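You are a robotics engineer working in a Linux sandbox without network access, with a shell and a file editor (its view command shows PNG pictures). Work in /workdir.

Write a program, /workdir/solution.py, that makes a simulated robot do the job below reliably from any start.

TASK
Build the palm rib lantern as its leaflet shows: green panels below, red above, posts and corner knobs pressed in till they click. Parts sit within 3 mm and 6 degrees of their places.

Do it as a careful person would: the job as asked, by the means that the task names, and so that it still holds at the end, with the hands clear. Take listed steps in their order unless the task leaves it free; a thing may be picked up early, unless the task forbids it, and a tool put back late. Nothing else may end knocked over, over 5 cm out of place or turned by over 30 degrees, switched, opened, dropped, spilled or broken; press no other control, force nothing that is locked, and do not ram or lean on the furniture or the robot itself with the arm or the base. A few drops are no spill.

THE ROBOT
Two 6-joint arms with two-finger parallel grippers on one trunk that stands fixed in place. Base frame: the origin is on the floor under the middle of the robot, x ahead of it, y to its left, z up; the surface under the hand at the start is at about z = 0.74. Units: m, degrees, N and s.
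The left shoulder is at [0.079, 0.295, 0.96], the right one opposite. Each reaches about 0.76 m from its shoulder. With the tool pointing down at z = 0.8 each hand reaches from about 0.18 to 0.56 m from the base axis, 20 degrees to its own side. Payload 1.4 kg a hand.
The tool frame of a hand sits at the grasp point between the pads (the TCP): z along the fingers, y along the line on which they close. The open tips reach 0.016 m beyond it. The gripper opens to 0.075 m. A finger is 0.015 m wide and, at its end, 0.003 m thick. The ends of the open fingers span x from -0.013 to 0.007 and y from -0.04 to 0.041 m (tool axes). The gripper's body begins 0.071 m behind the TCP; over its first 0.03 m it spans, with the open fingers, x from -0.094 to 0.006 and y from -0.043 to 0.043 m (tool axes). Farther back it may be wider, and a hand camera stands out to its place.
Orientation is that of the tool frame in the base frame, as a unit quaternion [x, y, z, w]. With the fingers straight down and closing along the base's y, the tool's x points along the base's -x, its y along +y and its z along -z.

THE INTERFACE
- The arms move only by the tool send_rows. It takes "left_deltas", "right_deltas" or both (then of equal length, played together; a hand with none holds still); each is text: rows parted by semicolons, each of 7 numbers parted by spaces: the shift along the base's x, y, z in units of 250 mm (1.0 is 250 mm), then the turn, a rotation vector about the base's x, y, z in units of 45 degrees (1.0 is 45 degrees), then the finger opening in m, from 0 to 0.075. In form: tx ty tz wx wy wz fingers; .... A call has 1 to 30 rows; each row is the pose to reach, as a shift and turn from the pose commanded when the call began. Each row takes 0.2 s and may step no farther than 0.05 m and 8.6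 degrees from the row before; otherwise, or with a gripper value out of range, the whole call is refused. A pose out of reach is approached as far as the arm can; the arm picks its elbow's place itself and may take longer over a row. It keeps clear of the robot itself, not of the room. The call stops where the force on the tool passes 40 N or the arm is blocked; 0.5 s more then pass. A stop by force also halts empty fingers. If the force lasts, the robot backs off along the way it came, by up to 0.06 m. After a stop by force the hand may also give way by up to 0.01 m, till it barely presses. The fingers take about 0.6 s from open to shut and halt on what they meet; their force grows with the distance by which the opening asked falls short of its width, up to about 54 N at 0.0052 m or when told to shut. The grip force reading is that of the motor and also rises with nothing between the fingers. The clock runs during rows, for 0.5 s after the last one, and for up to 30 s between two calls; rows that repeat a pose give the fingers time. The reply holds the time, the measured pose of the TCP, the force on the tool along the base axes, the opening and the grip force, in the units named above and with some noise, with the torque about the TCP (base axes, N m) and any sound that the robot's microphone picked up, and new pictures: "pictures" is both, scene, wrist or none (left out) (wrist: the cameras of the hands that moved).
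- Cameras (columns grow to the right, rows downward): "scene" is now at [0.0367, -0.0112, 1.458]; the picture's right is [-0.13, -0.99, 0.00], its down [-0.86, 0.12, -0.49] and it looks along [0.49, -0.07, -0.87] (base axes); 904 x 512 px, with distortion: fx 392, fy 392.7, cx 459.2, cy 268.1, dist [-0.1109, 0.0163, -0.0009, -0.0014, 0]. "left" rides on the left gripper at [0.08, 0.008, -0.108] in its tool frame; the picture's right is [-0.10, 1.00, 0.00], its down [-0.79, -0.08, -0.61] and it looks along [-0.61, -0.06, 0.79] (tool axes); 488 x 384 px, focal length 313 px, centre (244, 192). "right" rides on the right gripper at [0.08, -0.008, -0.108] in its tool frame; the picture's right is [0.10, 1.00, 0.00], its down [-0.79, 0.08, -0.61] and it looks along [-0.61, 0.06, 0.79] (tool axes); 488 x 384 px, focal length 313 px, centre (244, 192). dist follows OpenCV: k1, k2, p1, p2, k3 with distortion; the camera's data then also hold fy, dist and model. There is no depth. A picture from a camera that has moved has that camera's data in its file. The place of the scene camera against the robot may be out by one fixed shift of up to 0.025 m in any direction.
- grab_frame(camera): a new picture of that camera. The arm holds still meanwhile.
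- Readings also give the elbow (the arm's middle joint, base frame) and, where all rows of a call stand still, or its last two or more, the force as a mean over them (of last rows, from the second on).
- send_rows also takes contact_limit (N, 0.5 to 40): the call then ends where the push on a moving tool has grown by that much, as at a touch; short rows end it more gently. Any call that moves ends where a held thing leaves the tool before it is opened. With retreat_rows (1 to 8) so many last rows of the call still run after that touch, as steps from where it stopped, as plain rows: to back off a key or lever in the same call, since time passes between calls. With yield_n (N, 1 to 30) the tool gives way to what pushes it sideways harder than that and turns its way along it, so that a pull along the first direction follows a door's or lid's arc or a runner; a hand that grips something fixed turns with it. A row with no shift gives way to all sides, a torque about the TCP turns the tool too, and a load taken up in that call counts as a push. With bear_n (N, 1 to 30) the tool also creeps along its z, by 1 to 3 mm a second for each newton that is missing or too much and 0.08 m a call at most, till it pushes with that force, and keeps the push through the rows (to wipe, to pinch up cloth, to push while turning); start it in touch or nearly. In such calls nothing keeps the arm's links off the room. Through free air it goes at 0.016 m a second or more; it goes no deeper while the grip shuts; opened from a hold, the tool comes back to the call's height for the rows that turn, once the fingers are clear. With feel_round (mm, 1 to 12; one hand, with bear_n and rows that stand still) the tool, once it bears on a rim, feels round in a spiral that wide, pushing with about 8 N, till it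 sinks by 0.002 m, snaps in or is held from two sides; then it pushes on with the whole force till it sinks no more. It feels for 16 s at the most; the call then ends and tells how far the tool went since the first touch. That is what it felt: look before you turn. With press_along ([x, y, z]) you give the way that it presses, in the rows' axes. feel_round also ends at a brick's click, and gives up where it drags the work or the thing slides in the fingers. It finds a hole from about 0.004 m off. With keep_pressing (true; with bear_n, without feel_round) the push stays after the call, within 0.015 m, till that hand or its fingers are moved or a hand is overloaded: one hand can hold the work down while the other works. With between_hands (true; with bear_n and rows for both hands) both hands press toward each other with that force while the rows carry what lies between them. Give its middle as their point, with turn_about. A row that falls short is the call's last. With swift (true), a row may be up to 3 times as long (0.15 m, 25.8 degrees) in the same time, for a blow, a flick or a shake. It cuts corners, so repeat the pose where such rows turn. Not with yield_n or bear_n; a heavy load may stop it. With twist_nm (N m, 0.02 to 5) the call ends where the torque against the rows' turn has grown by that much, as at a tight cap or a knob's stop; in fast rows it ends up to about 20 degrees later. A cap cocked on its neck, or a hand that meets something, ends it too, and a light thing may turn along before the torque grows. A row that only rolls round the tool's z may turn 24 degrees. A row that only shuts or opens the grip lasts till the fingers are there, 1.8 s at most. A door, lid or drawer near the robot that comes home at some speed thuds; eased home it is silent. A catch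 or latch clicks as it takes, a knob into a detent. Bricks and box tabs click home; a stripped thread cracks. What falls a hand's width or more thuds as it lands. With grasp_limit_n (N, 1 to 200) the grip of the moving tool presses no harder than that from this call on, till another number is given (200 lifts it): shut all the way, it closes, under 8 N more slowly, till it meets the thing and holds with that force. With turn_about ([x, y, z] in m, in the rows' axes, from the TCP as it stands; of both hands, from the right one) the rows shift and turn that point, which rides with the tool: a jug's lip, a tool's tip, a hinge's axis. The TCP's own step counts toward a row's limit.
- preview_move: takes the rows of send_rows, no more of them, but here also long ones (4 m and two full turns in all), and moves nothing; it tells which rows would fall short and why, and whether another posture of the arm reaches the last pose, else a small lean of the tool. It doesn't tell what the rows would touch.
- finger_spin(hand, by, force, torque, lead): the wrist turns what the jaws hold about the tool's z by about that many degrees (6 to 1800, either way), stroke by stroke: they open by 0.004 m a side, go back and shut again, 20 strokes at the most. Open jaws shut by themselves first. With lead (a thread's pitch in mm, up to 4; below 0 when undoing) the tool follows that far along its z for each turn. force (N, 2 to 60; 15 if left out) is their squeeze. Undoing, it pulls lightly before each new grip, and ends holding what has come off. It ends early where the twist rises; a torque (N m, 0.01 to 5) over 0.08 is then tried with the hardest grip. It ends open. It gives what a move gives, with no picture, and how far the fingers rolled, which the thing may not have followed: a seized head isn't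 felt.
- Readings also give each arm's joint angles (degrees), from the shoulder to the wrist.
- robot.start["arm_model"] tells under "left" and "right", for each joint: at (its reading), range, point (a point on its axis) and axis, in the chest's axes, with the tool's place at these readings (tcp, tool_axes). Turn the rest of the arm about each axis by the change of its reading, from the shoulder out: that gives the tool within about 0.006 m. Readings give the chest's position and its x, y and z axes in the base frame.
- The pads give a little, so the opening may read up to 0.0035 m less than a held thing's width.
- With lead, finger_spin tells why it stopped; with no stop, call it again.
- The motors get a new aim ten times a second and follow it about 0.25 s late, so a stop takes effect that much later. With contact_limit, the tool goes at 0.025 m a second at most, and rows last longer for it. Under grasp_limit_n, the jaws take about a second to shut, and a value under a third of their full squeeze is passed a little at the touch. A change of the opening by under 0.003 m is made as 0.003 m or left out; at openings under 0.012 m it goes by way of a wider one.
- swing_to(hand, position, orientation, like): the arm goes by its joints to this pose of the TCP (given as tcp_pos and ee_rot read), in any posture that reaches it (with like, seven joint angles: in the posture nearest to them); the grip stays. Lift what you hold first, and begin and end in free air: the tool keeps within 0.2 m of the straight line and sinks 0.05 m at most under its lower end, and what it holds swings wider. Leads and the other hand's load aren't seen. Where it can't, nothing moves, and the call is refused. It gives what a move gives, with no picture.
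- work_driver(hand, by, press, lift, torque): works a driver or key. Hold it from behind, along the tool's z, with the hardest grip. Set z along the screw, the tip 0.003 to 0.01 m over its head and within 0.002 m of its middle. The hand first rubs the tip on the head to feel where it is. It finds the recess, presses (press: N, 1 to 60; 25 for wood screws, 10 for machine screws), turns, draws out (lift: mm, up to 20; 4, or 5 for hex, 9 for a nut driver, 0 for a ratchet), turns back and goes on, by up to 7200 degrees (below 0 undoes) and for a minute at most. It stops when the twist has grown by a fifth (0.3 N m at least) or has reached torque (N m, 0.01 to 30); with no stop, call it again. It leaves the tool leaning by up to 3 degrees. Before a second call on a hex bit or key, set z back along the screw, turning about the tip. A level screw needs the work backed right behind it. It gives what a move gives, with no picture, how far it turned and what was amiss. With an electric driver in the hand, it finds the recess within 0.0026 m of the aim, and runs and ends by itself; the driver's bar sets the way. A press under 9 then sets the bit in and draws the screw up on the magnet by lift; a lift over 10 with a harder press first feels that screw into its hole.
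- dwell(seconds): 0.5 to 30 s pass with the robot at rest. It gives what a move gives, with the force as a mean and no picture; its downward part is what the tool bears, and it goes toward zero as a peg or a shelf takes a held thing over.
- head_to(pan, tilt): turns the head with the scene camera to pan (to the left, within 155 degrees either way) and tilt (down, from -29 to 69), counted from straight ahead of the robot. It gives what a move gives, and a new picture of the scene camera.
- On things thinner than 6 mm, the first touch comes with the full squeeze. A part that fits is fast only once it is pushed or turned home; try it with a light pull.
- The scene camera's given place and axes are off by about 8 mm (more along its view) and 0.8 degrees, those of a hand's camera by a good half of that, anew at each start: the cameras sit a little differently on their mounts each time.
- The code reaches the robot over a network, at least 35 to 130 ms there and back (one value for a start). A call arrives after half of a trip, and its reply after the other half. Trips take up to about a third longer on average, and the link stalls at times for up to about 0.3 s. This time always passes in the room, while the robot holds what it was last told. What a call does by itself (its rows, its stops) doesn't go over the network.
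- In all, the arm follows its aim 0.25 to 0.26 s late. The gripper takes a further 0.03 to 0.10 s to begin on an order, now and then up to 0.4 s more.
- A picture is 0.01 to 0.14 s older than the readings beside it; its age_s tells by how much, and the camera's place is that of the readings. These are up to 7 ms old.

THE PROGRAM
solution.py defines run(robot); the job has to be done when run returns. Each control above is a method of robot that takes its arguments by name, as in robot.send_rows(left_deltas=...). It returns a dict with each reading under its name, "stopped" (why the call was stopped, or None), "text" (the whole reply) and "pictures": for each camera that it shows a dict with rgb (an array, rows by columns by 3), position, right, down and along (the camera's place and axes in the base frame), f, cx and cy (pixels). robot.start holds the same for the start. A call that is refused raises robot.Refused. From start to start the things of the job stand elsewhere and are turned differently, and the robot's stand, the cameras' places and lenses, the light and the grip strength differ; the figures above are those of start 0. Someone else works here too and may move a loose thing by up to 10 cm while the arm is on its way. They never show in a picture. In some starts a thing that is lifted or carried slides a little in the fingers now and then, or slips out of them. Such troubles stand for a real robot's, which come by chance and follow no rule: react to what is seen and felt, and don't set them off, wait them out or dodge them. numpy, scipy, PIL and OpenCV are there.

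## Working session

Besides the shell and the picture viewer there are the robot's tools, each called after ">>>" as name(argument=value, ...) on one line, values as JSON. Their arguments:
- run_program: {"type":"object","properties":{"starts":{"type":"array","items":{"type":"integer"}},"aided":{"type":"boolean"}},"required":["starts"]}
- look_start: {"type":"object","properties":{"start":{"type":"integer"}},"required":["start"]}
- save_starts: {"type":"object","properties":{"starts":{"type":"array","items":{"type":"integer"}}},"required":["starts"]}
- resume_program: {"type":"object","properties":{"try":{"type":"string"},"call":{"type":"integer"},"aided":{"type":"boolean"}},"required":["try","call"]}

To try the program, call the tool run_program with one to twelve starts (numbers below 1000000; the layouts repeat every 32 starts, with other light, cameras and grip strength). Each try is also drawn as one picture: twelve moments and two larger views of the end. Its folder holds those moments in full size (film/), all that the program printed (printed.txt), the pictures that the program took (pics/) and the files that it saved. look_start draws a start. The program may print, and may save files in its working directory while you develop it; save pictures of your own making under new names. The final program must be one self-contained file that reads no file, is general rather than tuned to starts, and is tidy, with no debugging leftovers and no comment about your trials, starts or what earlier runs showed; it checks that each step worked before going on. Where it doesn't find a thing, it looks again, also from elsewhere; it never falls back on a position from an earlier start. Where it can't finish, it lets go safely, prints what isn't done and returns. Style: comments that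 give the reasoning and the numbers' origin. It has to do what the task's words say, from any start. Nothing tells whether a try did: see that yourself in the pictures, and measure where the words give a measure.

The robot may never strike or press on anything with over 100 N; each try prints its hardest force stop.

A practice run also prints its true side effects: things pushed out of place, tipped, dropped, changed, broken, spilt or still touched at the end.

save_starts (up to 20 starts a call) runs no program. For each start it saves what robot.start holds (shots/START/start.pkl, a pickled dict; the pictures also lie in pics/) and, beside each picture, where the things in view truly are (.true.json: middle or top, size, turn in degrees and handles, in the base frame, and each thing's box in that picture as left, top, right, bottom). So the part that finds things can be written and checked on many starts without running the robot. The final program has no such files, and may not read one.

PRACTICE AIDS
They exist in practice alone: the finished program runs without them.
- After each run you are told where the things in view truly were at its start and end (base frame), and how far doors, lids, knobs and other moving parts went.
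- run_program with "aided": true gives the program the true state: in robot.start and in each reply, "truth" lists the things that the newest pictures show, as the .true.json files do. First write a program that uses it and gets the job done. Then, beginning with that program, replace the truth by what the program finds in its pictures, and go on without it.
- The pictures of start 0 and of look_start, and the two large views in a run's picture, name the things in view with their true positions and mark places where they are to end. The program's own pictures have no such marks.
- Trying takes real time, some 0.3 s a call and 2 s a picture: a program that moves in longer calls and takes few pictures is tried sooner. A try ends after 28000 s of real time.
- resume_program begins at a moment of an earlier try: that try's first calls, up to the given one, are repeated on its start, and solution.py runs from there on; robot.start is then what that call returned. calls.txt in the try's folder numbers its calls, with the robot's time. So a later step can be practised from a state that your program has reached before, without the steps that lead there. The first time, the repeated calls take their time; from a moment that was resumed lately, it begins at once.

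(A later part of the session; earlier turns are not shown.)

```bash
cd /workdir; ls; wc -l src/*.py dev/*.py; cat dev/mk.sh; cat src/p1*.py src/p2*.py
```

```text
__pycache__
dev
pics
runs
shots
solution.py
src
start0
   180 src/p1_geometry.py
   217 src/p2_parts.py
   266 src/p3_vision.py
   255 src/p4_world.py
   248 src/p5_motion.py
   191 src/p6_bench.py
   145 src/p7_plans.py
   235 src/p8_skills.py
   213 src/p9_job.py
    27 dev/dbg.py
    35 dev/dry.py
    32 dev/e2.py
    42 dev/e3.py
    29 dev/e4.py
     8 dev/e5.py
    26 dev/e6.py
    49 dev/harness.py
    46 dev/kin.py
    33 dev/lib0.py
    50 dev/lib1.py
     3 dev/load.py
    13 dev/mont.py
    12 dev/plot.py
    27 dev/replay.py
    86 dev/vis0.py
     2 dev/x0.py
    10 dev/x1.py
    15 dev/x2.py
    13 dev/x3.py
  2508 total
#!/bin/bash
# mk.sh [dev tail files]: without arguments builds the final program
cd /workdir; cat src/p*.py > solution.py
if [ $# -gt 0 ]; then cat dev/dbg.py dev/harness.py "$@" >> solution.py; fi
python3 -m py_compile solution.py
"""Builds the palm rib lantern with two arms.

The arms' readings are off by degrees, while the parts fit to about a millimetre.  So the program
keeps a model of the kit and of the robot's own errors in one Kalman filter, and corrects both by
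fitting the model's edges to every picture.  Grips and paths are searched against that model.
Each part is looked at before it is taken, in the hand, over its seat and after it is let go.

Poses are 4x4 matrices in the base frame; lengths are in metres and angles in degrees.
"""
import itertools
from types import SimpleNamespace

import cv2
import numpy as np
from scipy.spatial import ConvexHull
from scipy.spatial.transform import Rotation

MM = 0.001
X, Y, Z = np.eye(3)
TABLE = 0.74


class Trouble(Exception):
    """A step did not work; the message says what was seen or felt."""


# ------------------------------------------------------------------------------------ geometry

def shift(x=0.0, y=0.0, z=0.0):
    x, y, z = np.broadcast_arrays(x, y, z)
    pose = np.tile(np.eye(4), x.shape + (1, 1))
    pose[..., :3, 3] = np.stack([x, y, z], -1)
    return pose


def turn(axis, degrees):
    """Pose(s) turned about the coordinate axis 'x', 'y' or 'z'."""
    k = "xyz".index(axis)
    i, j = (k + 1) % 3, (k + 2) % 3
    angle = np.radians(degrees)
    pose = np.zeros(np.shape(angle) + (4, 4))
    pose[..., k, k] = pose[..., 3, 3] = 1
    pose[..., i, i] = pose[..., j, j] = np.cos(angle)
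    pose[..., j, i] = np.sin(angle)
    pose[..., i, j] = -np.sin(angle)
    return pose


def inverse(pose):
    back = np.zeros_like(pose)
    back[..., :3, :3] = np.swapaxes(pose[..., :3, :3], -1, -2)
    back[..., :3, 3:] = -back[..., :3, :3] @ pose[..., :3, 3:]
    back[..., 3, 3] = 1
    return back


def carry(pose, points):
    """Points (n, 3) taken into the frame in which the pose(s) are given."""
    return points @ np.swapaxes(pose[..., :3, :3], -1, -2) + pose[..., None, :3, 3]


def nudge(twist):
    """Pose(s) from a shift (m) and a rotation vector (rad)."""
    twist = np.asarray(twist, float)
    pose = shift(*np.moveaxis(twist[..., :3], -1, 0))
    pose[..., :3, :3] = Rotation.from_rotvec(twist[..., 3:]).as_matrix()
    return pose


def twist_of(pose):
    return np.concatenate([pose[..., :3, 3], Rotation.from_matrix(pose[..., :3, :3]).as_rotvec()], -1)


def adjoint(pose):
    """Takes a small twist from a pose's own axes into the axes in which the pose is given."""
    out = np.zeros((6, 6))
    out[:3, :3] = out[3:, 3:] = pose[:3, :3]
    out[:3, 3:] = np.cross(pose[:3, 3], pose[:3, :3].T).T
    return out


def spread(metres, degrees):
    """Six standard deviations of a pose; each half is one number or three."""
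    return np.r_[np.ones(3) * metres, np.ones(3) * np.radians(degrees)]


def length(vectors):
    return np.linalg.norm(vectors, axis=-1)


def unit(vectors):
    return vectors / np.maximum(length(vectors), 1e-12)[..., None]


def yaw_of(pose):
    return np.degrees(np.arctan2(pose[..., 1, 0], pose[..., 0, 0]))


def tilt_of(pose):
    return np.degrees(np.arccos(np.clip(pose[..., 2, 2], -1, 1)))


def pointing(yaw, pitch):
    """The tool's axes with the fingers down, then swung forward by pitch towards the heading yaw.

    The camera trails behind the fingers, and a larger pitch both lowers it and adds reach.
    """
    return turn("z", yaw) @ turn("y", 180 - np.asarray(pitch, float))


# ---------------------------------------------------------------------------------- kinematics
# Link lengths and joint ranges are those of robot.start["arm_model"]; the arms mirror each other.

SIDES = {"left": 1, "right": -1}
SHOULDER = np.array([0.06, 0.3, 0.96])
SHOULDER_OFFSET, UPPER_ARM, FOREARM, WRIST_LINK = 0.02, 0.264, np.array([-0.06, 0, 0.245]), 0.074
WRIST_TO_TCP = np.array([0.044, 0, 0.1662])
STRAIGHT_ELBOW = np.degrees(np.arctan2(-FOREARM[0], FOREARM[2]))
# The elbow's range is cut 10 degrees short of straight, where the arm loses control of its reach.
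JOINT_RANGE = np.array([[-148, 173], [-88, 118], [STRAIGHT_ELBOW + 10, 175], [-88, 88], [2, 178], [-118, 118]])


def link_poses(sign, joints):
    """Poses of the six links, each at its joint, and of the tool; joints may be (..., 6)."""
    q = np.moveaxis(np.asarray(joints, float), -1, 0)
    steps = [shift(*SHOULDER * [1, sign, 1]) @ turn("z", -sign * q[0]),
             shift(x=SHOULDER_OFFSET) @ turn("y", q[1]),
             shift(z=UPPER_ARM) @ turn("y", q[2]),
             shift(*FOREARM) @ turn("y", q[3]),
             shift(z=WRIST_LINK) @ turn("x", -sign * (q[4] - 90)),
             turn("z", -sign * q[5]),
             shift(*WRIST_TO_TCP)]
    return list(itertools.accumulate(steps, np.matmul))


def tool_pose(sign, joints):
    return link_poses(sign, joints)[-1]


def joint_twists(sign, joints):
    """(6, 6): column i is the tool's twist about the base origin for one radian of joint i."""
    links = link_poses(sign, joints)[:6]
    own_axes = [-sign * Z, Y, Y, Y, -sign * X, -sign * Z]
    axes = np.array([link[:3, :3] @ axis for link, axis in zip(links, own_axes)])
    return np.c_[np.cross([link[:3, 3] for link in links], axes), axes].T


def joints_for(sign, pose):
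    """Elbow-up joint angles for the tool pose(s); NaN where the arm is too short."""
    wrist = pose[..., :3, 3] - pose[..., :3, :3] @ WRIST_TO_TCP - SHOULDER * [1, sign, 1]
    heading = np.degrees(np.arctan2(wrist[..., 1], wrist[..., 0]))
    in_plane = turn("z", -heading) @ pose
    pitch = np.degrees(np.arctan2(in_plane[..., 0, 2], in_plane[..., 2, 2])) % 360
    lean = np.degrees(np.arcsin(np.clip(in_plane[..., 1, 2], -1, 1)))
    roll = yaw_of(turn("x", lean) @ turn("y", -pitch) @ in_plane)
    out = length(wrist[..., :2]) - SHOULDER_OFFSET - WRIST_LINK * np.sin(np.radians(pitch))
    up = wrist[..., 2] - WRIST_LINK * np.cos(np.radians(pitch))
    fore = length(FOREARM)
    cosine = (out ** 2 + up ** 2 - UPPER_ARM ** 2 - fore ** 2) / (2 * UPPER_ARM * fore)
    bend = np.arccos(np.where(np.abs(cosine) <= 1, cosine, np.nan))
    shoulder = np.degrees(np.arctan2(out, up) - np.arctan2(fore * np.sin(bend), UPPER_ARM + fore * np.cos(bend)))
    elbow = np.degrees(bend) + STRAIGHT_ELBOW
    return np.stack([-sign * heading, shoulder, elbow, pitch - shoulder - elbow, 90 + sign * lean, -sign * roll], -1)


def joint_room(joints):
    """Degrees left to the nearest end of a joint's range."""
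    room = np.minimum(joints - JOINT_RANGE[:, 0], JOINT_RANGE[:, 1] - joints).min(-1)
    return np.nan_to_num(room, nan=-90.0)


def gravity_torques(sign, joints):
    """Rough load on each joint (N m).  Only its trend matters: the filter learns the sag per N m."""
    links = link_poses(sign, joints)
    at = [link[:3, 3] for link in links]
    centres = [at[0], (at[1] + at[2]) / 2, (at[2] + at[3]) / 2, (at[3] + at[4]) / 2, at[4],
               carry(links[6], np.array([[-0.04, 0, -0.09]]))[0]]
    weights = np.outer([0, 12, 10, 4.5, 4, 7], -Z)
    beyond = np.cumsum(np.c_[weights, np.cross(centres, weights)][::-1], 0)[::-1]
    return (beyond * joint_twists(sign, joints).T).sum(1)


# -------------------------------------------------------------------------------------- shapes
# Sizes in this section are in millimetres, measured in close pictures of the kit and the hands.
# A part's origin is the middle of its underside, with z up.

BLUE, BROWN, PALE, GREEN, RED, LIGHT, DARK = range(7)
CORNERS = np.array([[1, 1], [-1, 1], [-1, -1], [1, -1]])


class Solid:
    """A convex piece of a thing.  Untraced pieces hide others but give no edges to fit."""

    def __init__(self, corners, colour, traced=True):
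        corners = np.asarray(corners, float) * MM
        hull = ConvexHull(corners)
        self.planes, face = np.unique(hull.equations.round(7) + 0.0, axis=0, return_inverse=True)
        self.corners, self.colour, self.traced = corners, colour, traced
        self.centre = (corners.min(0) + corners.max(0)) / 2
        self.radius = length(corners - self.centre).max()
        normals = self.planes[face.ravel(), :3]
        self.edges = [(*corners[np.delete(hull.simplices[i], k)], normals[i], normals[j])
                      for i, around in enumerate(hull.neighbors) for k, j in enumerate(around)
                      if traced and i < j and normals[i] @ normals[j] < 0.9999]

    def contains(self, points):
        return (points @ self.planes[:, :3].T + self.planes[:, 3]).max(1) < 0


def box(*ranges):
    return list(itertools.product(*ranges))


def ring(radius, z, x=0.0, y=0.0, sides=24):
    """A polygon with the area of the circle."""
    angle = (np.arange(sides) + 0.5) * 2 * np.pi / sides
    radius = radius * np.sqrt(2 * np.pi / sides / np.sin(2 * np.pi / sides))
    return np.c_[x + radius * np.cos(angle), y + radius * np.sin(angle), np.full(sides, z)]


def lathe(*profile, sides=24):
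    return np.vstack([ring(radius, z, sides=sides) for radius, z in profile])


def squares(*profile):
    return np.vstack([ring(1, z, sides=4) * [0, 0, 1] + np.c_[CORNERS * half, np.zeros(4)] for half, z in profile])


def block(xs, ys, zs, rounding=0.0):
    """A box to keep clear of, with its upright edges rounded: centre, half sizes and radius."""
    ends = np.array([xs, ys, zs], float)
    return np.r_[ends.mean(1), np.ptp(ends, axis=1) / 2, rounding] * MM


def pillar(radius, zs):
    return block((-radius, radius), (-radius, radius), zs, radius)


def skin(blocks, spacing):
    """Points spread over the surfaces of the blocks."""
    points = []
    for row in blocks:
        centre, half, rounding = row[:3], row[3:6], row[6]
        grid = np.array(box(*[np.linspace(-h, h, 2 + int(2 * h / spacing)) for h in half]))
        grid = grid[np.isclose(np.abs(grid), half).any(1)]
        core = np.clip(grid[:, :2], rounding - half[:2], half[:2] - rounding)
        rim = grid[:, :2] - core
        grid[:, :2] = core + unit(rim) * np.minimum(length(rim), rounding)[:, None]
        points.append(grid + centre)
    return np.vstack(points)


class Kind:
    """What a sort of thing looks like (solids, and rims of holes) and what room it takes (blocks).

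    turns is the number of turns about z that leave it looking the same; 0 for a round thing.
    """

    def __init__(self, name, solids, blocks=(), rims=(), turns=1, spacing=4.0):
        self.name, self.solids, self.turns, self.colour = name, solids, turns, solids[0].colour
        self.blocks = np.array(blocks).reshape(-1, 7)
        self.cloud = skin(self.blocks, 9 * MM) if len(blocks) else np.zeros((0, 3))
        self.radius = max(length(solid.centre) + solid.radius for solid in solids)
        edges = [(*edge, solid) for solid in solids for edge in solid.edges]
        edges += [(a * MM, b * MM, Z, Z, None) for rim in rims for a, b in zip(rim, np.roll(rim, 1, 0))]
        rows = [np.zeros((0, 14))]
        for a, b, one, other, solid in edges:
            count = int(np.ceil(length(b - a) / (spacing * MM)))
            points = a + np.outer((np.arange(count) + 0.5) / count, b - a)
            # Where another piece carries one of the two faces on, the edge is only a seam.
            for piece in solids:
                for beside in (one - 0.2 * other, other - 0.2 * one):
                    if solid and piece is not solid:
                        points = points[~piece.contains(points + 0.3 * MM * (beside - 0.8 * (one + other) * (one @ other)))]
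            crease = solid is None or one @ other < 0.6
            fields = np.r_[(b - a) / count, one, other, (solid or self).colour, crease]
            rows.append(np.c_[points, np.tile(fields, (len(points), 1))])
        rows = np.vstack(rows)
        self.points, self.steps, self.one_face, self.other_face = np.split(rows[:, :12], 4, 1)
        self.colours, self.creases = rows[:, 12].astype(int), rows[:, 13] > 0


POST_AT, BASE_TOP, RECESS_FLOOR, RECESS_RADIUS = 58, 24, 16, 23.4
TENON, POST_SHOULDER, POST_LENGTH = 15, 137, 160
PANEL_HALF, PANEL_HEIGHT = 53, 60
FRAME_TOP, FRAME_OPENING = 10, 39.7

BASE = Kind("base", [Solid(squares((75, 0), (75, BASE_TOP)), BROWN)], [block((-75, 75), (-75, 75), (0, BASE_TOP))],
            [ring(RECESS_RADIUS, BASE_TOP)] + [squares((6.05, BASE_TOP)) + [*at, 0] for at in CORNERS * POST_AT],
            turns=4, spacing=5)

FRAME_BARS = [((-75, 75), (FRAME_OPENING, 75)), ((-75, 75), (-75, -FRAME_OPENING)),
              ((FRAME_OPENING, 75), (-FRAME_OPENING, FRAME_OPENING)),
              ((-75, -FRAME_OPENING), (-FRAME_OPENING, FRAME_OPENING))]
FRAME = Kind("top frame", [Solid(box(*bar, (0, FRAME_TOP)), BROWN) for bar in FRAME_BARS],
             [block(*bar, (0, FRAME_TOP)) for bar in FRAME_BARS],
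             [ring(4.15, FRAME_TOP, *at, sides=12) for at in CORNERS * POST_AT], turns=4, spacing=5)

# A post is a core with a rib on each corner.  The grooves between the ribs flare at the top.
RIB = np.array(box((3.5, 9), (3.5, 9), (TENON, POST_SHOULDER - 5)) + box((5.7, 9), (5.7, 9), (POST_SHOULDER,)))
POST = Kind("post", [Solid(RIB * [*signs, 1], PALE) for signs in CORNERS]
            + [Solid(squares((4, TENON), (4, POST_SHOULDER)), PALE, traced=False),
               Solid(squares((4.5, 0), (5.8, 2), (5.8, TENON)), PALE),
               Solid(lathe((3.8, POST_SHOULDER), (3.8, POST_LENGTH - 2.5), (1.8, POST_LENGTH), sides=12), PALE)],
            [block((-9, 9), (-9, 9), (TENON, POST_SHOULDER)), block((-6, 6), (-6, 6), (0, TENON)),
             pillar(3.8, (POST_SHOULDER, POST_LENGTH))], turns=4)


def panel_kind(name, colour):
    """Two stiles and two rails round a band of coloured weave; the length is along x."""
    bars = [((45, PANEL_HALF), (0, PANEL_HEIGHT)), ((-PANEL_HALF, -45), (0, PANEL_HEIGHT)),
            ((-45, 45), (0, 7)), ((-45, 45), (PANEL_HEIGHT - 7, PANEL_HEIGHT))]
    solids = [Solid(box(xs, (-3, 3), zs), PALE) for xs, zs in bars]
    solids.append(Solid(box((-45, 45), (-1.5, 1.5), (17, 43)), colour, traced=False))
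    return Kind(name, solids, [block((-PANEL_HALF, PANEL_HALF), (-3, 3), (0, PANEL_HEIGHT))], turns=2)


PANELS = {GREEN: panel_kind("green panel", GREEN), RED: panel_kind("red panel", RED)}

CUP_FLOOR = 4
CUP = Kind("cup", [Solid(lathe((22.3, 20.6), (22.3, 21.6)), LIGHT), Solid(lathe((22, 0), (22, 20.6)), BLUE, traced=False)],
           [pillar(22.5, (0, 22))], [ring(19.3, 21.6)], turns=0)
CANDLE = Kind("candle", [Solid(lathe((18, 0), (18, 42.2)), LIGHT),
                         Solid(lathe((2, 42.2), (3.5, 52), (0.5, 62), sides=6), PALE, traced=False)],
              [pillar(18, (0, 43)), pillar(4, (43, 62))], turns=0)
KNOB = Kind("knob", [Solid(lathe((10, 0), (10.3, 16.8), (8.4, 21), (4.4, 24), (1, 25), sides=20), BROWN)],
            [pillar(10.5, (0, 25))], turns=0)
ROOF_PLUG = 9.5
ROOF = Kind("roof", [Solid(squares((45, ROOF_PLUG), (45, 11.6), (6, 32.6)), PALE),
                     Solid(lathe((10.5, 31), (10.5, 48), (8.5, 50), sides=20), BROWN),
                     Solid(squares((38, 0), (38, ROOF_PLUG)), PALE, traced=False)],
            [block((-45, 45), (-45, 45), (0, 14)), block((-32, 32), (-32, 32), (14, 22)),
             block((-18, 18), (-18, 18), (22, 30)), pillar(10.5, (30, 50))], turns=4)

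# The racks, and where the posts and the panels stand in them.
POST_RACK = Kind("post rack", [Solid(box((-30, 30), (-100, 100), (0, 24)), PALE)],
                 [block((-30, 30), (-100, 100), (0, 24))], turns=2, spacing=5)
POST_SLOTS = [shift(0, y * MM, 9 * MM) for y in (75, 25, -25, -75)]
PANEL_ROWS = (-75, -25, 25, 75)
RACK_PIECES = [((-100, 100), (-125, 125), (0, 6))] + [((x + a, x + b), (-125, 125), (6, 21))
                                                      for x in PANEL_ROWS for a, b in ((-12.2, -4.2), (4.2, 12.2))]
PANEL_RACK = Kind("panel rack", [Solid(box(*piece), PALE) for piece in RACK_PIECES],
                  [block((-100, 100), (-125, 125), (0, 22))], turns=2, spacing=8)
PANEL_SLOTS = [shift(x * MM, y * MM, 6 * MM) @ turn("z", 90) for x in PANEL_ROWS for y in (-64, 64)]


def filled(holder, contents):
    """A rack or the base with its contents (kinds and poses) as one thing, to be found by that outline."""
    pieces = [Solid(carry(pose, solid.corners) / MM, solid.colour, solid.traced)
              for kind, pose in contents for solid in kind.solids]
    return Kind(holder.name, holder.solids + pieces, holder.blocks, turns=holder.turns, spacing=8) if pieces else holder


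# A finger is a blade, here the one on the +y side with the hand shut.  Each section gives z, the x
# of the far edge, and the y of the inner and the outer face; the edge next to the camera is straight.
FINGER_EDGE = 6.0
FINGER_SECTIONS = [(13.8, -6.3, 0, 2.8), (-12.8, -29.2, 0.75, 7.5), (-49.4, -62.4, 3.4, 22.8), (-61, -75, 4, 23.5)]
# Only the fingers' last 16 mm close flat on a thing; this is the middle of that patch.
GRIP_POINT = np.array([-1, 0, 8]) * MM


def finger_kind(side):
    cuts = [np.array(box((far, FINGER_EDGE), (inner, outer), (z,))) * [1, side, 1]
            for z, far, inner, outer in FINGER_SECTIONS]
    carriage = np.array(box((-94, 6), (-38, 24), (-70, -60))) * [1, side, 1]
    return Kind("finger", [Solid(np.vstack(cuts[:2]), DARK), Solid(np.vstack(cuts[1:3]), DARK),
                           Solid(np.vstack(cuts[2:]), DARK, traced=False), Solid(carriage, DARK, traced=False)],
                spacing=2)


FINGERS = {side: finger_kind(side) for side in (1, -1)}


def hand_balls(sign, opening):
    """Balls (x, y, z, radius) in the tool frame that fill out the hand with its camera."""
    depths, far, inner, outer = np.array(FINGER_SECTIONS)[::-1].T
    finger = [(x, np.interp(z, depths, face), z)
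              for z in np.r_[16, 12:-61:-6] for face in (inner, outer)  # the tips touch 16 mm out, as is stated
              for x in np.linspace(np.interp(z, depths, far) - 1, 7, 3 + int(-np.interp(z, depths, far) / 9))]
    finger += box(np.linspace(-94, 6, 11), np.linspace(-38, 24, 7), [-60]) + box([-94, -85, -75], [4, 14, 24], [-52])
    finger = np.array(finger) * MM + Y * opening / 2
    points = np.vstack([finger, finger * [1, -1, 1], skin([block((-94, 6), (-52, 52), (-100, -70))], 0.02)])
    stalk = [(x, 8 * sign * (x + 20) / 100, -125 + 0.17 * (x + 20), 7) for x in range(-20, 70, 10)]
    balls = [(80, 8 * sign, -108, 21), (-44, 0, -115, 33), (-44, 0, -145, 33), (-85, 0, -105, 20)] + stalk
    return np.vstack([np.c_[points, np.zeros(len(points))], np.array(balls) * MM])


def link_balls(sign, joints):
    """Balls (..., n, 4) along the forearm, round the wrist and its motor, and roughly over the hand."""
    links = link_poses(sign, joints)
    local = [(2, np.outer(np.linspace(0, 1, 7), FOREARM), 0.048),
             (3, np.array([[0, 0, 0.04], [0, 0, WRIST_LINK], [-0.055, 0, WRIST_LINK]]), 0.042),
             (6, np.array([[-0.044, 0, -0.13], [-0.044, 0.03, -0.07], [-0.044, -0.03, -0.07], [-0.01, 0, -0.02],
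                           [0.06, 0, -0.11]]), 0.05)]
    centres = np.concatenate([carry(links[index], points) for index, points, _ in local], -2)
    radii = np.concatenate([np.full(len(points), radius) for _, points, radius in local])
    return np.concatenate([centres, np.broadcast_to(radii[:, None], centres.shape[:-1] + (1,))], -1)
```

```bash
cd /workdir; cat src/p3*.py src/p4*.py
```

```text
# -------------------------------------------------------------------------------------- vision

def step_up(value, low, high):
    return np.clip((value - low) / (high - low), 0, 1)


def colour_shares(rgb):
    """How well each pixel fits each colour class, from 0 to 1.

    In the plane of log(R/G) and log(G/B) a material keeps its direction from light to shade: red
    weave lies at 15 degrees, brown wood at 40, pale wood at 68, green weave at 112, the table at 220.
    """
    smooth = cv2.GaussianBlur(rgb, (0, 0), 0.6)
    logs = np.log(smooth + 6)
    a, b = logs[..., 0] - logs[..., 1], logs[..., 1] - logs[..., 2]
    hue, strength = np.degrees(np.arctan2(b, a) + np.pi / 3) % 360 - 60, np.hypot(a, b)
    brightness = smooth.mean(2)

    def hues(low, high, least):
        return step_up(hue, low - 4, low + 4) * step_up(hue, high + 4, high - 4) * step_up(strength, least / 2, least * 1.5)

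    blue = hues(185, 260, 0.12)
    table = np.median(brightness[blue > 0.9]) if (blue > 0.9).mean() > 0.01 else 130.0
    grey = step_up(strength, 0.3, 0.15)
    return np.stack([blue, hues(-10, 52, 0.12), hues(52, 90, 0.22), hues(90, 150, 0.25), hues(-10, 28, 0.3),
                     grey * (1 - blue) * step_up(brightness, 0.5 * table, 0.8 * table),
                     step_up(strength, 0.4, 0.25) * step_up(brightness, 0.85 * table, 0.65 * table)]).astype(np.float32)


class Picture:
    def __init__(self, data):
        self.rgb = data["rgb"].astype(np.float32)
        self.shares = colour_shares(self.rgb)
        self.size = np.array(self.rgb.shape[1::-1])
        self.focal = np.array([data["f"], data.get("fy", data["f"])])
        self.centre = np.array([data["cx"], data["cy"]]) - 0.5  # the cameras count from a pixel's corner
        self.distortion = data.get("dist", np.zeros(5))
        self.given = shift(*data["position"])
        self.given[:3, :3] = Rotation.from_matrix(np.c_[data["right"], data["down"], data["along"]]).as_matrix()
        self.blinds = np.zeros((0, 4))  # balls over the arms that stand in the picture

    def project(self, points):
        """Pixels of points in the camera's frame; points behind or far beside it land outside."""
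        depth = np.maximum(points[..., 2], 1e-6)
        x, y = np.clip(points[..., 0] / depth, -1.8, 1.8), np.clip(points[..., 1] / depth, -1.8, 1.8)
        k1, k2, p1, p2, k3 = self.distortion
        if k1:
            r = x * x + y * y
            radial = 1 + r * (k1 + r * (k2 + r * k3))
            x, y = x * radial + 2 * p1 * x * y + p2 * (r + 2 * x * x), y * radial + 2 * p2 * x * y + p1 * (r + 2 * y * y)
        return np.stack([x, y], -1) * self.focal + self.centre

    def shows(self, pixels, border=5):
        return ((pixels > border) & (pixels < self.size - 1 - border)).all(-1)

    def shares_at(self, points, *colours, layers=None):
        """The shares of the given colour classes at the points; 0 outside the picture."""
        pixels = self.project(points)
        u, v = np.moveaxis(np.clip(np.rint(pixels), 0, self.size - 1).astype(int), -1, 0)
        shown = self.shows(pixels, 0)
        return [(self.shares if layers is None else layers)[colour, v, u] * shown for colour in colours]

    def covered(self, things, camera):
        """Mask of the pixels that these things account for, with a rim of one pixel."""
        mask = np.zeros(self.rgb.shape[:2], np.uint8)
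        for thing in things:
            for solid in thing.kind.solids:
                corners = carry(inverse(camera) @ thing.pose, solid.corners)
                if corners[:, 2].min() > 0.01:
                    cv2.fillConvexPoly(mask, cv2.convexHull(np.rint(self.project(corners)).astype(np.int32)), 1)
        return cv2.dilate(mask, np.ones((3, 3), np.uint8))

    def border(self, own, behind, inner, outer):
        """How much the pairs of points look like a thing of one class ending before another.

        Deep shade takes the colour out of wood, so the end of the background counts as well.
        """
        own_in, behind_in = self.shares_at(inner, own, behind)
        own_out, behind_out = self.shares_at(outer, own, behind)
        return np.maximum(own_in * (1 - own_out), 0.6 * behind_out * (1 - behind_in))

    def colour(self, points):
        """Interpolated RGB at points of shape (rows, columns, 3)."""
        return cv2.remap(self.rgb, self.project(points).astype(np.float32), None, cv2.INTER_LINEAR,
                         borderMode=cv2.BORDER_REPLICATE)


def first_hits(things, eye, targets):
    """Casts rays from the eye through the targets.

    Returns how far each gets, as a share of the way to its target, and the colour and the index
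    of the thing that it meets (-1 for none).
    """
    way, colour, met = np.full(len(targets), np.inf), np.full(len(targets), -1), np.full(len(targets), -1)
    for index, thing in enumerate(things):
        to_local = inverse(thing.pose)
        origin = carry(to_local, eye[None])[0]
        rays = carry(to_local, targets) - origin
        heading = unit(rays)
        if not (length(np.cross(heading, origin)) < thing.kind.radius).any():
            continue
        for solid in thing.kind.solids:
            near = np.flatnonzero(length(np.cross(heading, solid.centre - origin)) < solid.radius)
            rate = rays[near] @ solid.planes[:, :3].T + 1e-12
            crossing = -(solid.planes[:, :3] @ origin + solid.planes[:, 3]) / rate
            enters, leaves = np.where(rate < 0, crossing, 0).max(1), np.where(rate > 0, crossing, np.inf).min(1)
            hit = (enters < leaves) & (enters < way[near])
            way[near[hit]], colour[near[hit]], met[near[hit]] = enters[hit], solid.colour, index
    return way, colour, met


def behind_balls(balls, eye, targets):
    """Whether the way from the eye to each target passes through one of the balls."""
    rays, centres = targets - eye, balls[:, :3] - eye
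    nearest = np.clip(rays @ centres.T / (rays ** 2).sum(1)[:, None], 0, 1)
    return (length(nearest[..., None] * rays[:, None] - centres) < balls[:, 3]).any(1)


def edge_frames(kind, eyes, focal):
    """For eye(s) in the kind's frame: which edge samples are outline, which are creases facing the
    eye, and the step in space that moves each of them outward by one pixel."""
    view = kind.points - eyes[..., None, :]
    one, other = (view * kind.one_face).sum(-1) < 0, (view * kind.other_face).sum(-1) < 0
    out = unit(np.cross(kind.steps, view))
    out *= np.where((out * (kind.one_face + kind.other_face)).sum(-1) < 0, -1, 1)[..., None]
    return one != other, one & other & kind.creases, out * length(view)[..., None] / focal


class Outline:
    """The edge samples of a thing that a camera should see, in the thing's own frame.

    Samples are 'bold' where the colour class changes across the edge: those cannot be taken for a
    shadow's edge, so they alone decide whether the thing is there.
    """

    def __init__(self, thing, others, picture, camera):
        kind, pose = thing.kind, thing.pose
        seen = inverse(camera) @ pose
        eye = inverse(seen)[:3, 3]
        outline, crease, out = edge_frames(kind, eye, picture.focal[0])
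        keep = np.flatnonzero((outline | crease) & picture.shows(picture.project(carry(seen, kind.points))))
        points, out = kind.points[keep], out[keep]
        lifted = points + 0.3 * MM * unit(kind.one_face + kind.other_face)[keep]
        probes = carry(pose, np.vstack([lifted, points - 1.5 * out, points + 2.5 * out]))
        things = [thing] + [other for other in others if other is not thing]
        way, colour, met = (a.reshape(3, -1) for a in first_hits(things, camera[:3, 3], probes))
        clear = (way[0] > 0.995) & ((way[1:] > 0.99) | (met[1:] == 0)).all(0)
        clear &= ~behind_balls(picture.blinds, camera[:3, 3], probes[:len(keep)])
        bold = outline[keep] & (colour[1] == kind.colours[keep]) & (colour[2] != colour[1])
        steps = kind.steps[keep]
        pixels = length(np.cross(steps, unit(points - eye))) / length(out)
        self.points, self.out, self.bold = points[clear], out[clear], bold[clear]
        self.along = unit(steps[clear]) * length(self.out)[:, None]
        self.colours, self.pixels = kind.colours[keep][clear], pixels[clear]
        self.behind = np.where(colour[2] < 0, BLUE, colour[2])[clear]

    def telling(self):
        return self.pixels[self.bold].sum() + 0.2 * self.pixels.sum() > 25

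    def search(self, picture, seen, covariance, rng):
        """The twist within the covariance that best lays the bold edges on changes of colour.

        Random guesses are drawn ever closer round the best ones, with ever finer probes.
        """
        chosen = rng.permutation(np.flatnonzero(self.bold))[:120]
        points, out = self.points[chosen], self.out[chosen]
        values, vectors = np.linalg.eigh(covariance)
        root = vectors * np.sqrt(np.maximum(values, 0))
        mean, scatter = np.zeros(6), 1.4 * np.eye(6)
        for _ in range(6):
            draws = np.vstack([mean, mean + rng.standard_normal((1200, 6)) @ scatter.T])
            poses = seen @ nudge(draws @ root.T)
            probe = np.clip(self.doubt(root @ scatter @ scatter.T @ root.T) / 4, 1.8, 8)
            score = picture.border(self.colours[chosen], self.behind[chosen], carry(poses, points - probe * out),
                                   carry(poses, points + probe * out)).mean(1)
            best = draws[np.argsort((draws ** 2).sum(1) / 2 - 60 * score)[:30]]
            mean = best[0]
            scatter = np.linalg.cholesky(0.8 * np.cov(best.T) + 0.1 * scatter @ scatter.T)
        return root @ mean

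    def slopes(self):
        """Pixels by which each sample moves outward, per unit of the thing's twist."""
        gradient = self.out / (self.out ** 2).sum(1)[:, None]
        return np.c_[gradient, np.cross(self.points, gradient)]

    def doubt(self, covariance):
        """How many pixels the less certain edges may be off."""
        slopes = self.slopes()
        return np.sqrt(np.percentile(((slopes @ covariance) * slopes).sum(1), 80))

    def match(self, picture, seen, reach):
        """Each sample's offset to the likeliest edge within reach (pixels), and whether it has one."""
        steps = np.arange(-reach - 0.5, reach + 0.6, 0.5)
        lines = self.points[:, None] + self.out[:, None] * steps[:, None]

        def moved(by):
            return carry(seen, lines + by[:, None])

        middle = sum(picture.colour(moved(self.along * k + self.out * 0.5))
                     - picture.colour(moved(self.along * k - self.out * 0.5)) for k in (-1.2, 0, 1.2)) / 3
        slope = length(middle)
        contrast = slope / (picture.colour(moved(0 * self.out)).mean(2) + 40)
        border = picture.border(self.colours[:, None], self.behind[:, None], moved(-1.8 * self.out), moved(2.2 * self.out))
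        score = np.minimum(contrast, 0.4) * np.where(self.bold[:, None], np.maximum(border, 0.05), 0.3)
        before, peak, after = slope[:, :-2], slope[:, 1:-1], slope[:, 2:]
        score = score[:, 1:-1] * ((peak >= before) & (peak > after))
        rows, best = np.arange(len(lines)), (score * np.exp(-(steps[1:-1] / reach) ** 2)).argmax(1)
        between = 0.25 * (before - after) / np.minimum(before - 2 * peak + after, -1e-6)
        return steps[best + 1] + between[rows, best], score[rows, best] > 0.025

    def fit(self, picture, seen, covariance, twist):
        """Refines the twist.  Returns it, the normal equations of the edges, and the share that fits."""
        slopes = self.slopes()
        # Neighbouring samples err alike, so every 12 pixels of edge count as one look good to 0.4 pixels.
        worth = np.minimum(self.pixels / 12, 1) / 0.4 ** 2 * np.where(self.bold, 1, 0.5)
        for reach, tolerance in ((4, 2.0), (3, 1.2), (2, 0.8), (2, 0.8)):
            offsets, found = self.match(picture, seen @ nudge(twist), reach)
            wanted = offsets + slopes @ twist
            for _ in range(3):
                weights = found * worth / (1 + ((wanted - slopes @ twist) / tolerance) ** 2) ** 2
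                information, pull = slopes.T * weights @ slopes, slopes.T * weights @ wanted
                twist = covariance @ np.linalg.solve(np.eye(6) + information @ covariance, pull)
        fits = found & (np.abs(wanted - slopes @ twist) < 1.2)
        return twist, information, pull, np.average(fits, weights=self.pixels * np.where(self.bold, 1, 0.1))


def propose(kind, rests, picture, camera, known, area):
    """Likely poses of a kind of thing on the table, best first, each with a score from 0 to 1.

    rests are the ways in which it may lie at the origin, area the ranges of x and y.  A pose scores
    where its outline parts the thing's colour from the table's, or from a thing that is known.
    """
    size, to_camera = np.ptp(kind.cloud, axis=0).max(), inverse(camera)
    tile = max(0.048, size / 2)
    covered = picture.covered(known, camera)
    layers = np.stack([picture.shares[kind.colour] * (1 - covered), np.maximum(picture.shares[BLUE], 0.5 * covered), covered])
    within = np.array(box(*[np.arange(-tile / 2, tile / 2, max(0.004, size / 35))] * 2, [0]))
    found = []
    for centre in np.array(box(*[np.arange(low + tile / 2, high + tile / 2, tile) for low, high in area], [TABLE])):
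        # Most tiles can be passed over, as they show too little of the colour for the thing's size.
        around = within[:, None] * max(1.5, 1.2 * size / tile) + centre + np.outer([0, 0.5, 1], Z) * min(size, 0.03)
        if picture.shares_at(carry(to_camera, around), 0, layers=layers)[0].mean() < min(0.2, 8 * size ** 2):
            continue
        for rest in rests:
            pose = shift(*centre) @ rest
            outline = Outline(SimpleNamespace(kind=kind, pose=pose), [], picture, camera)
            chosen = np.flatnonzero(outline.bold & (outline.colours == kind.colour) & (outline.behind == BLUE))
            chosen = chosen[::1 + len(chosen) // 50]
            if len(chosen) < 6:
                continue
            probe = outline.out[chosen] * (3 if size > 0.07 else 1.5)
            inner, outer = (carry(to_camera, carry(pose, outline.points[chosen] + k * probe) + within[:, None])
                            for k in (-1, 1.3))
            own, hidden = picture.shares_at(inner, 0, 2, layers=layers)
            table, = picture.shares_at(outer, 1, layers=layers)
            weights = outline.pixels[chosen] + 1e-6
            # What known things hide counts neither way, up to a half of the outline.
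            scores = (own * table) @ weights / np.maximum((1 - hidden) @ weights, weights.sum() / 2)
            found.append((scores.max(), shift(*within[scores.argmax()]) @ pose))
    best = []
    for score, pose in sorted(found, key=lambda pair: -pair[0]):
        if all(length(pose[:2, 3] - other[:2, 3]) > 0.02 for _, other in best):
            best.append((score, pose))
    return best


# ---------------------------------------------------------------------------- the world's model

class Estimate:
    """Something with unknowns in the filter; slots says where they lie in its state."""

    def __init__(self, world, deviations):
        self.world = world
        self.slots = slice(len(world.covariance), len(world.covariance) + len(deviations))
        world.covariance = np.pad(world.covariance, (0, len(deviations)))
        world.estimates.append(self)
        self.loosen(deviations)

    def loosen(self, deviations):
        self.world.covariance[self.slots, self.slots] += np.diag(np.square(deviations))

    def forget(self, deviations):
        self.world.covariance[self.slots] = self.world.covariance[:, self.slots] = 0
        self.loosen(deviations)


class Thing(Estimate):
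    """A rigid thing that rides on its parent: a rack, the base, a hand, a finger's arm or nothing."""

    def __init__(self, world, kind, local, deviations, parent=None):
        super().__init__(world, deviations)
        self.kind, self.local, self.parent = kind, local, parent
        world.things.append(self)

    @property
    def pose(self):
        return self.local if self.parent is None else self.parent.pose @ self.local

    def jacobian(self):
        """(6, states): the twist of the pose, about the base origin, per error of the state."""
        out = np.zeros((6, len(self.world.covariance))) if self.parent is None else self.parent.jacobian()
        out[:, self.slots] += adjoint(self.pose)
        return out

    def correct(self, change):
        self.local = self.local @ nudge(change)

    def hand_over(self, parent):
        """Gives the thing another parent, and keeps what is known of where it is."""
        pose, before = self.pose, self.jacobian()
        change = np.eye(len(self.world.covariance))
        change[self.slots] = adjoint(inverse(pose)) @ (before if parent is None else before - parent.jacobian())
        self.world.covariance = change @ self.world.covariance @ change.T
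        self.parent, self.local = parent, pose if parent is None else inverse(parent.pose) @ pose

    def loosen_about(self, frame, deviations):
        """Allows for a further twist, with these deviations in the axes of the given pose."""
        root = adjoint(inverse(self.pose) @ frame) * deviations
        self.world.covariance[self.slots, self.slots] += root @ root.T

    def put(self, parent, local, deviations):
        self.parent, self.local = parent, local
        self.forget(deviations)


class Camera(Estimate):
    """A camera whose given pose is off by an unknown twist; it rides on an arm or on the head."""

    def __init__(self, world, deviations, arm=None):
        super().__init__(world, deviations)
        self.arm, self.error, self.given = arm, np.eye(4), np.eye(4)

    @property
    def pose(self):
        pose = self.given @ self.error
        return pose if self.arm is None else self.arm.pose @ pose

    def jacobian(self):
        out = np.zeros((6, len(self.world.covariance))) if self.arm is None else self.arm.jacobian()
        out[:, self.slots] += adjoint(self.pose)
        return out

    def correct(self, change):
        self.error = self.error @ nudge(change)


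class Linkage(Estimate):
    """Where an arm's tool truly is.

    Each true joint angle is its reading plus an offset, a sag that grows with the load, backlash
    on the side that it came from, and a small drift that fades as the arm moves on.  The arm's
    stand also leans and sits a little off.  The priors are the spread seen in calibrations.
    """

    SAG, BACKLASH = np.array([0, 0.05, 0.05, 0.5, 0.6, 0]), np.array([0.12, 0.02, 0, 0.01, 0.01, 0.02])
    DRIFT = np.array([0.04, 0.04, 0.04, 0.06, 0.06, 0.06])
    DEVIATIONS = np.r_[np.full(6, 2.5), [0, 0.08, 0.08, 0.3, 0.5, 0], [0.05] + [0.03] * 5, DRIFT,
                       spread(4 * MM, [0.7, 0.7, 0])]

    def __init__(self, world, side):
        super().__init__(world, self.DEVIATIONS)
        self.side, self.sign = side, SIDES[side]
        self.errors = np.r_[np.zeros(6), self.SAG, self.BACKLASH, np.zeros(6)]
        self.shoulder = self.leaning = shift(*SHOULDER * [1, self.sign, 1])
        self.read, self.slack = None, np.zeros(6)
        self.camera = Camera(world, spread([3.2 * MM, 3.2 * MM, 6.5 * MM], 0.27), self)
        self.fingers = [Thing(world, kind, np.eye(4), np.zeros(6), self) for kind in FINGERS.values()]

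    def error_terms(self, joints, slack):
        return np.hstack([np.eye(6), np.diag(gravity_torques(self.sign, joints)), np.diag(slack), np.eye(6)])

    def reading_for(self, joints):
        return joints - self.error_terms(joints, np.zeros(6)) @ self.errors

    def pose_at(self, joints):
        return self.stand @ tool_pose(self.sign, joints)

    def joints_at(self, pose):
        return joints_for(self.sign, inverse(self.stand) @ pose)

    def correct(self, change):
        self.errors = self.errors + change[:24]
        self.leaning = self.leaning @ nudge(change[24:])
        self.stand = self.leaning @ inverse(self.shoulder)
        self.joints = self.read + self.error_terms(self.read, self.slack) @ self.errors
        self.pose = self.pose_at(self.joints)

    def jacobian(self):
        out = np.zeros((6, len(self.world.covariance)))
        by_joint = adjoint(self.stand) @ joint_twists(self.sign, self.joints)
        out[:, self.slots] = np.c_[by_joint @ np.radians(self.error_terms(self.read, self.slack)), adjoint(self.leaning)]
        return out

    def take_readings(self, reply):
        self.read_pose = shift(*reply[self.side + "_tcp_pos"])
        self.read_pose[:3, :3] = Rotation.from_quat(reply[self.side + "_ee_rot"]).as_matrix()
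        read = joints_for(self.sign, self.read_pose)
        if np.isnan(read).any():
            read = np.delete(reply[self.side + "_joint angles"], 2)
        if self.read is not None:
            moved = read - self.read
            self.slack = np.clip(self.slack - moved / self.BACKLASH[0], -1, 1)
            self.fade(np.exp(-np.maximum(np.abs(moved) - 0.12, 0).sum() / 25))  # 0.12: the readings' rounding
        self.read, self.opening = read, reply[self.side + "_opening"]
        for side, finger in zip(FINGERS, self.fingers):
            finger.local = shift(y=side * self.opening / 2)
        self.correct(np.zeros(30))

    def fade(self, kept, deviations=DRIFT):
        """Keeps only this share of what was known of the drift."""
        drift, kept = slice(self.slots.start + 18, self.slots.start + 24), kept * np.ones(6)
        self.errors = self.errors * np.r_[np.ones(18), kept]
        self.world.covariance[drift] *= kept[:, None]
        self.world.covariance[:, drift] *= kept
        self.world.covariance[drift, drift] += np.diag((1 - kept ** 2) * deviations ** 2)


class World:
    """One extended Kalman filter over the robot's errors and the poses of all things."""

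    # What the shapes' models and the pictures' edges cannot be trusted below.
    FLOOR = np.diag(spread(0.15 * MM, 0.08) ** 2)

    def __init__(self):
        self.covariance, self.estimates, self.things = np.zeros((0, 0)), [], []
        self.rng = np.random.default_rng(0)

    def relative(self, thing, other):
        """Jacobian and covariance of a thing's twist, in its own axes, against something else."""
        jacobian = adjoint(inverse(thing.pose)) @ (thing.jacobian() - other.jacobian())
        return jacobian, jacobian @ self.covariance @ jacobian.T

    def steer(self, thing, other, twist, information, pull):
        """Moves all estimates to agree with a sighting of the thing, off by about this twist against
        the other.  Returns by how much the covariance may shrink for it."""
        measured = inverse(other.pose) @ thing.pose @ nudge(twist)
        total = np.zeros(len(self.covariance))
        for _ in range(3):  # the first errors are degrees, too large for one linear step
            jacobian, covariance = self.relative(thing, other)
            gain = self.covariance @ jacobian.T @ np.linalg.inv(np.eye(6) + information @ (covariance + self.FLOOR))
            left = twist_of(inverse(thing.pose) @ other.pose @ measured)
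            change = gain @ (pull + information @ (left + jacobian @ total - twist)) - total
            total += change
            for estimate in self.estimates:
                estimate.correct(change[estimate.slots])
        return gain @ information @ (jacobian @ self.covariance)

    def absorb(self, *sighting):
        shrunk = self.covariance - self.steer(*sighting)
        self.covariance = (shrunk + shrunk.T) / 2

    def snapshot(self):
        return self.covariance.copy(), [dict(vars(estimate)) for estimate in self.estimates]

    def restore(self, snapshot):
        self.covariance = snapshot[0].copy()
        for estimate, fields in zip(self.estimates, snapshot[1]):
            vars(estimate).update(fields)

    def observe(self, thing, picture, camera, enough=0.55, doubt=np.inf):
        """Fits a thing in a picture and learns from it if enough of its edges fit.

        Returns the share that fits, or None if too little of the thing should be in view, or if its
        edges are more pixels in doubt than given.
        """
        outline = Outline(thing, self.things, picture, camera.pose)
        covariance = self.relative(thing, camera)[1] + self.FLOOR
        if not outline.telling() or outline.doubt(covariance) > doubt:
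            return None
        seen, twist = inverse(camera.pose) @ thing.pose, np.zeros(6)
        if outline.doubt(covariance) > 1.5 and outline.bold.sum() >= 4:
            twist = outline.search(picture, seen, covariance, self.rng)
            # What hides what is worked out anew, with all else moved as that find suggests.
            before, firm = self.snapshot(), np.linalg.inv(self.FLOOR)
            self.steer(thing, camera, twist, firm, firm @ twist)
            outline = Outline(thing, self.things, picture, camera.pose)
            self.restore(before)
            if not outline.telling():
                return None
        twist, information, pull, share = outline.fit(picture, seen, covariance, twist)
        if twist @ np.linalg.solve(covariance, twist) > 60:  # far beyond what was thought possible
            share = 0.0
        if share >= enough:
            self.absorb(thing, camera, twist, information, pull)
        return share

    def locate(self, thing, rests, picture, camera, area):
        """Looks all over the area for a thing that lies on the table; True if it is there."""
        before = self.snapshot()
        known = [other for other in self.things if other is not thing]
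        tried = []
        for score, pose in propose(thing.kind, rests, picture, camera.pose, known, area)[:3]:
            if score < 0.25:
                break
            # The guess says where it is for this camera; where it is on the table is left open.
            level = adjoint(inverse(pose) @ shift(*pose[:3, 3]))
            thing.put(None, pose, np.zeros(6))
            self.covariance[thing.slots, thing.slots] = level @ np.diag(on_table(0.1, 4 * bool(thing.kind.turns)) ** 2) @ level.T
            back = np.linalg.inv(level)
            self.absorb(thing, camera, np.zeros(6), back.T @ np.diag([1, 1, 0, 0, 0, 0]) @ back / (4 * MM) ** 2, np.zeros(6))
            share = self.observe(thing, picture, camera)
            if share is None:  # mostly hidden, so the colours alone must do
                share = 0.55 * (score > 0.6)
            if share >= 0.55:
                tried.append((share + score, self.snapshot()))
            self.restore(before)
        if tried:
            self.restore(max(tried, key=lambda pair: pair[0])[1])
        return bool(tried)


def on_table(metres, degrees):
    """Deviations of a thing that stands on the table, so can only slide and turn."""
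    return spread([metres, metres, 0.1 * MM], [0.05, 0.05, degrees])


def upright(kind):
    """The ways in which a kind can stand, in steps of 7.5 degrees."""
    return turn("z", np.arange(-180, 180, 7.5) / kind.turns)[::kind.turns] if kind.turns else np.eye(4)[None]
```

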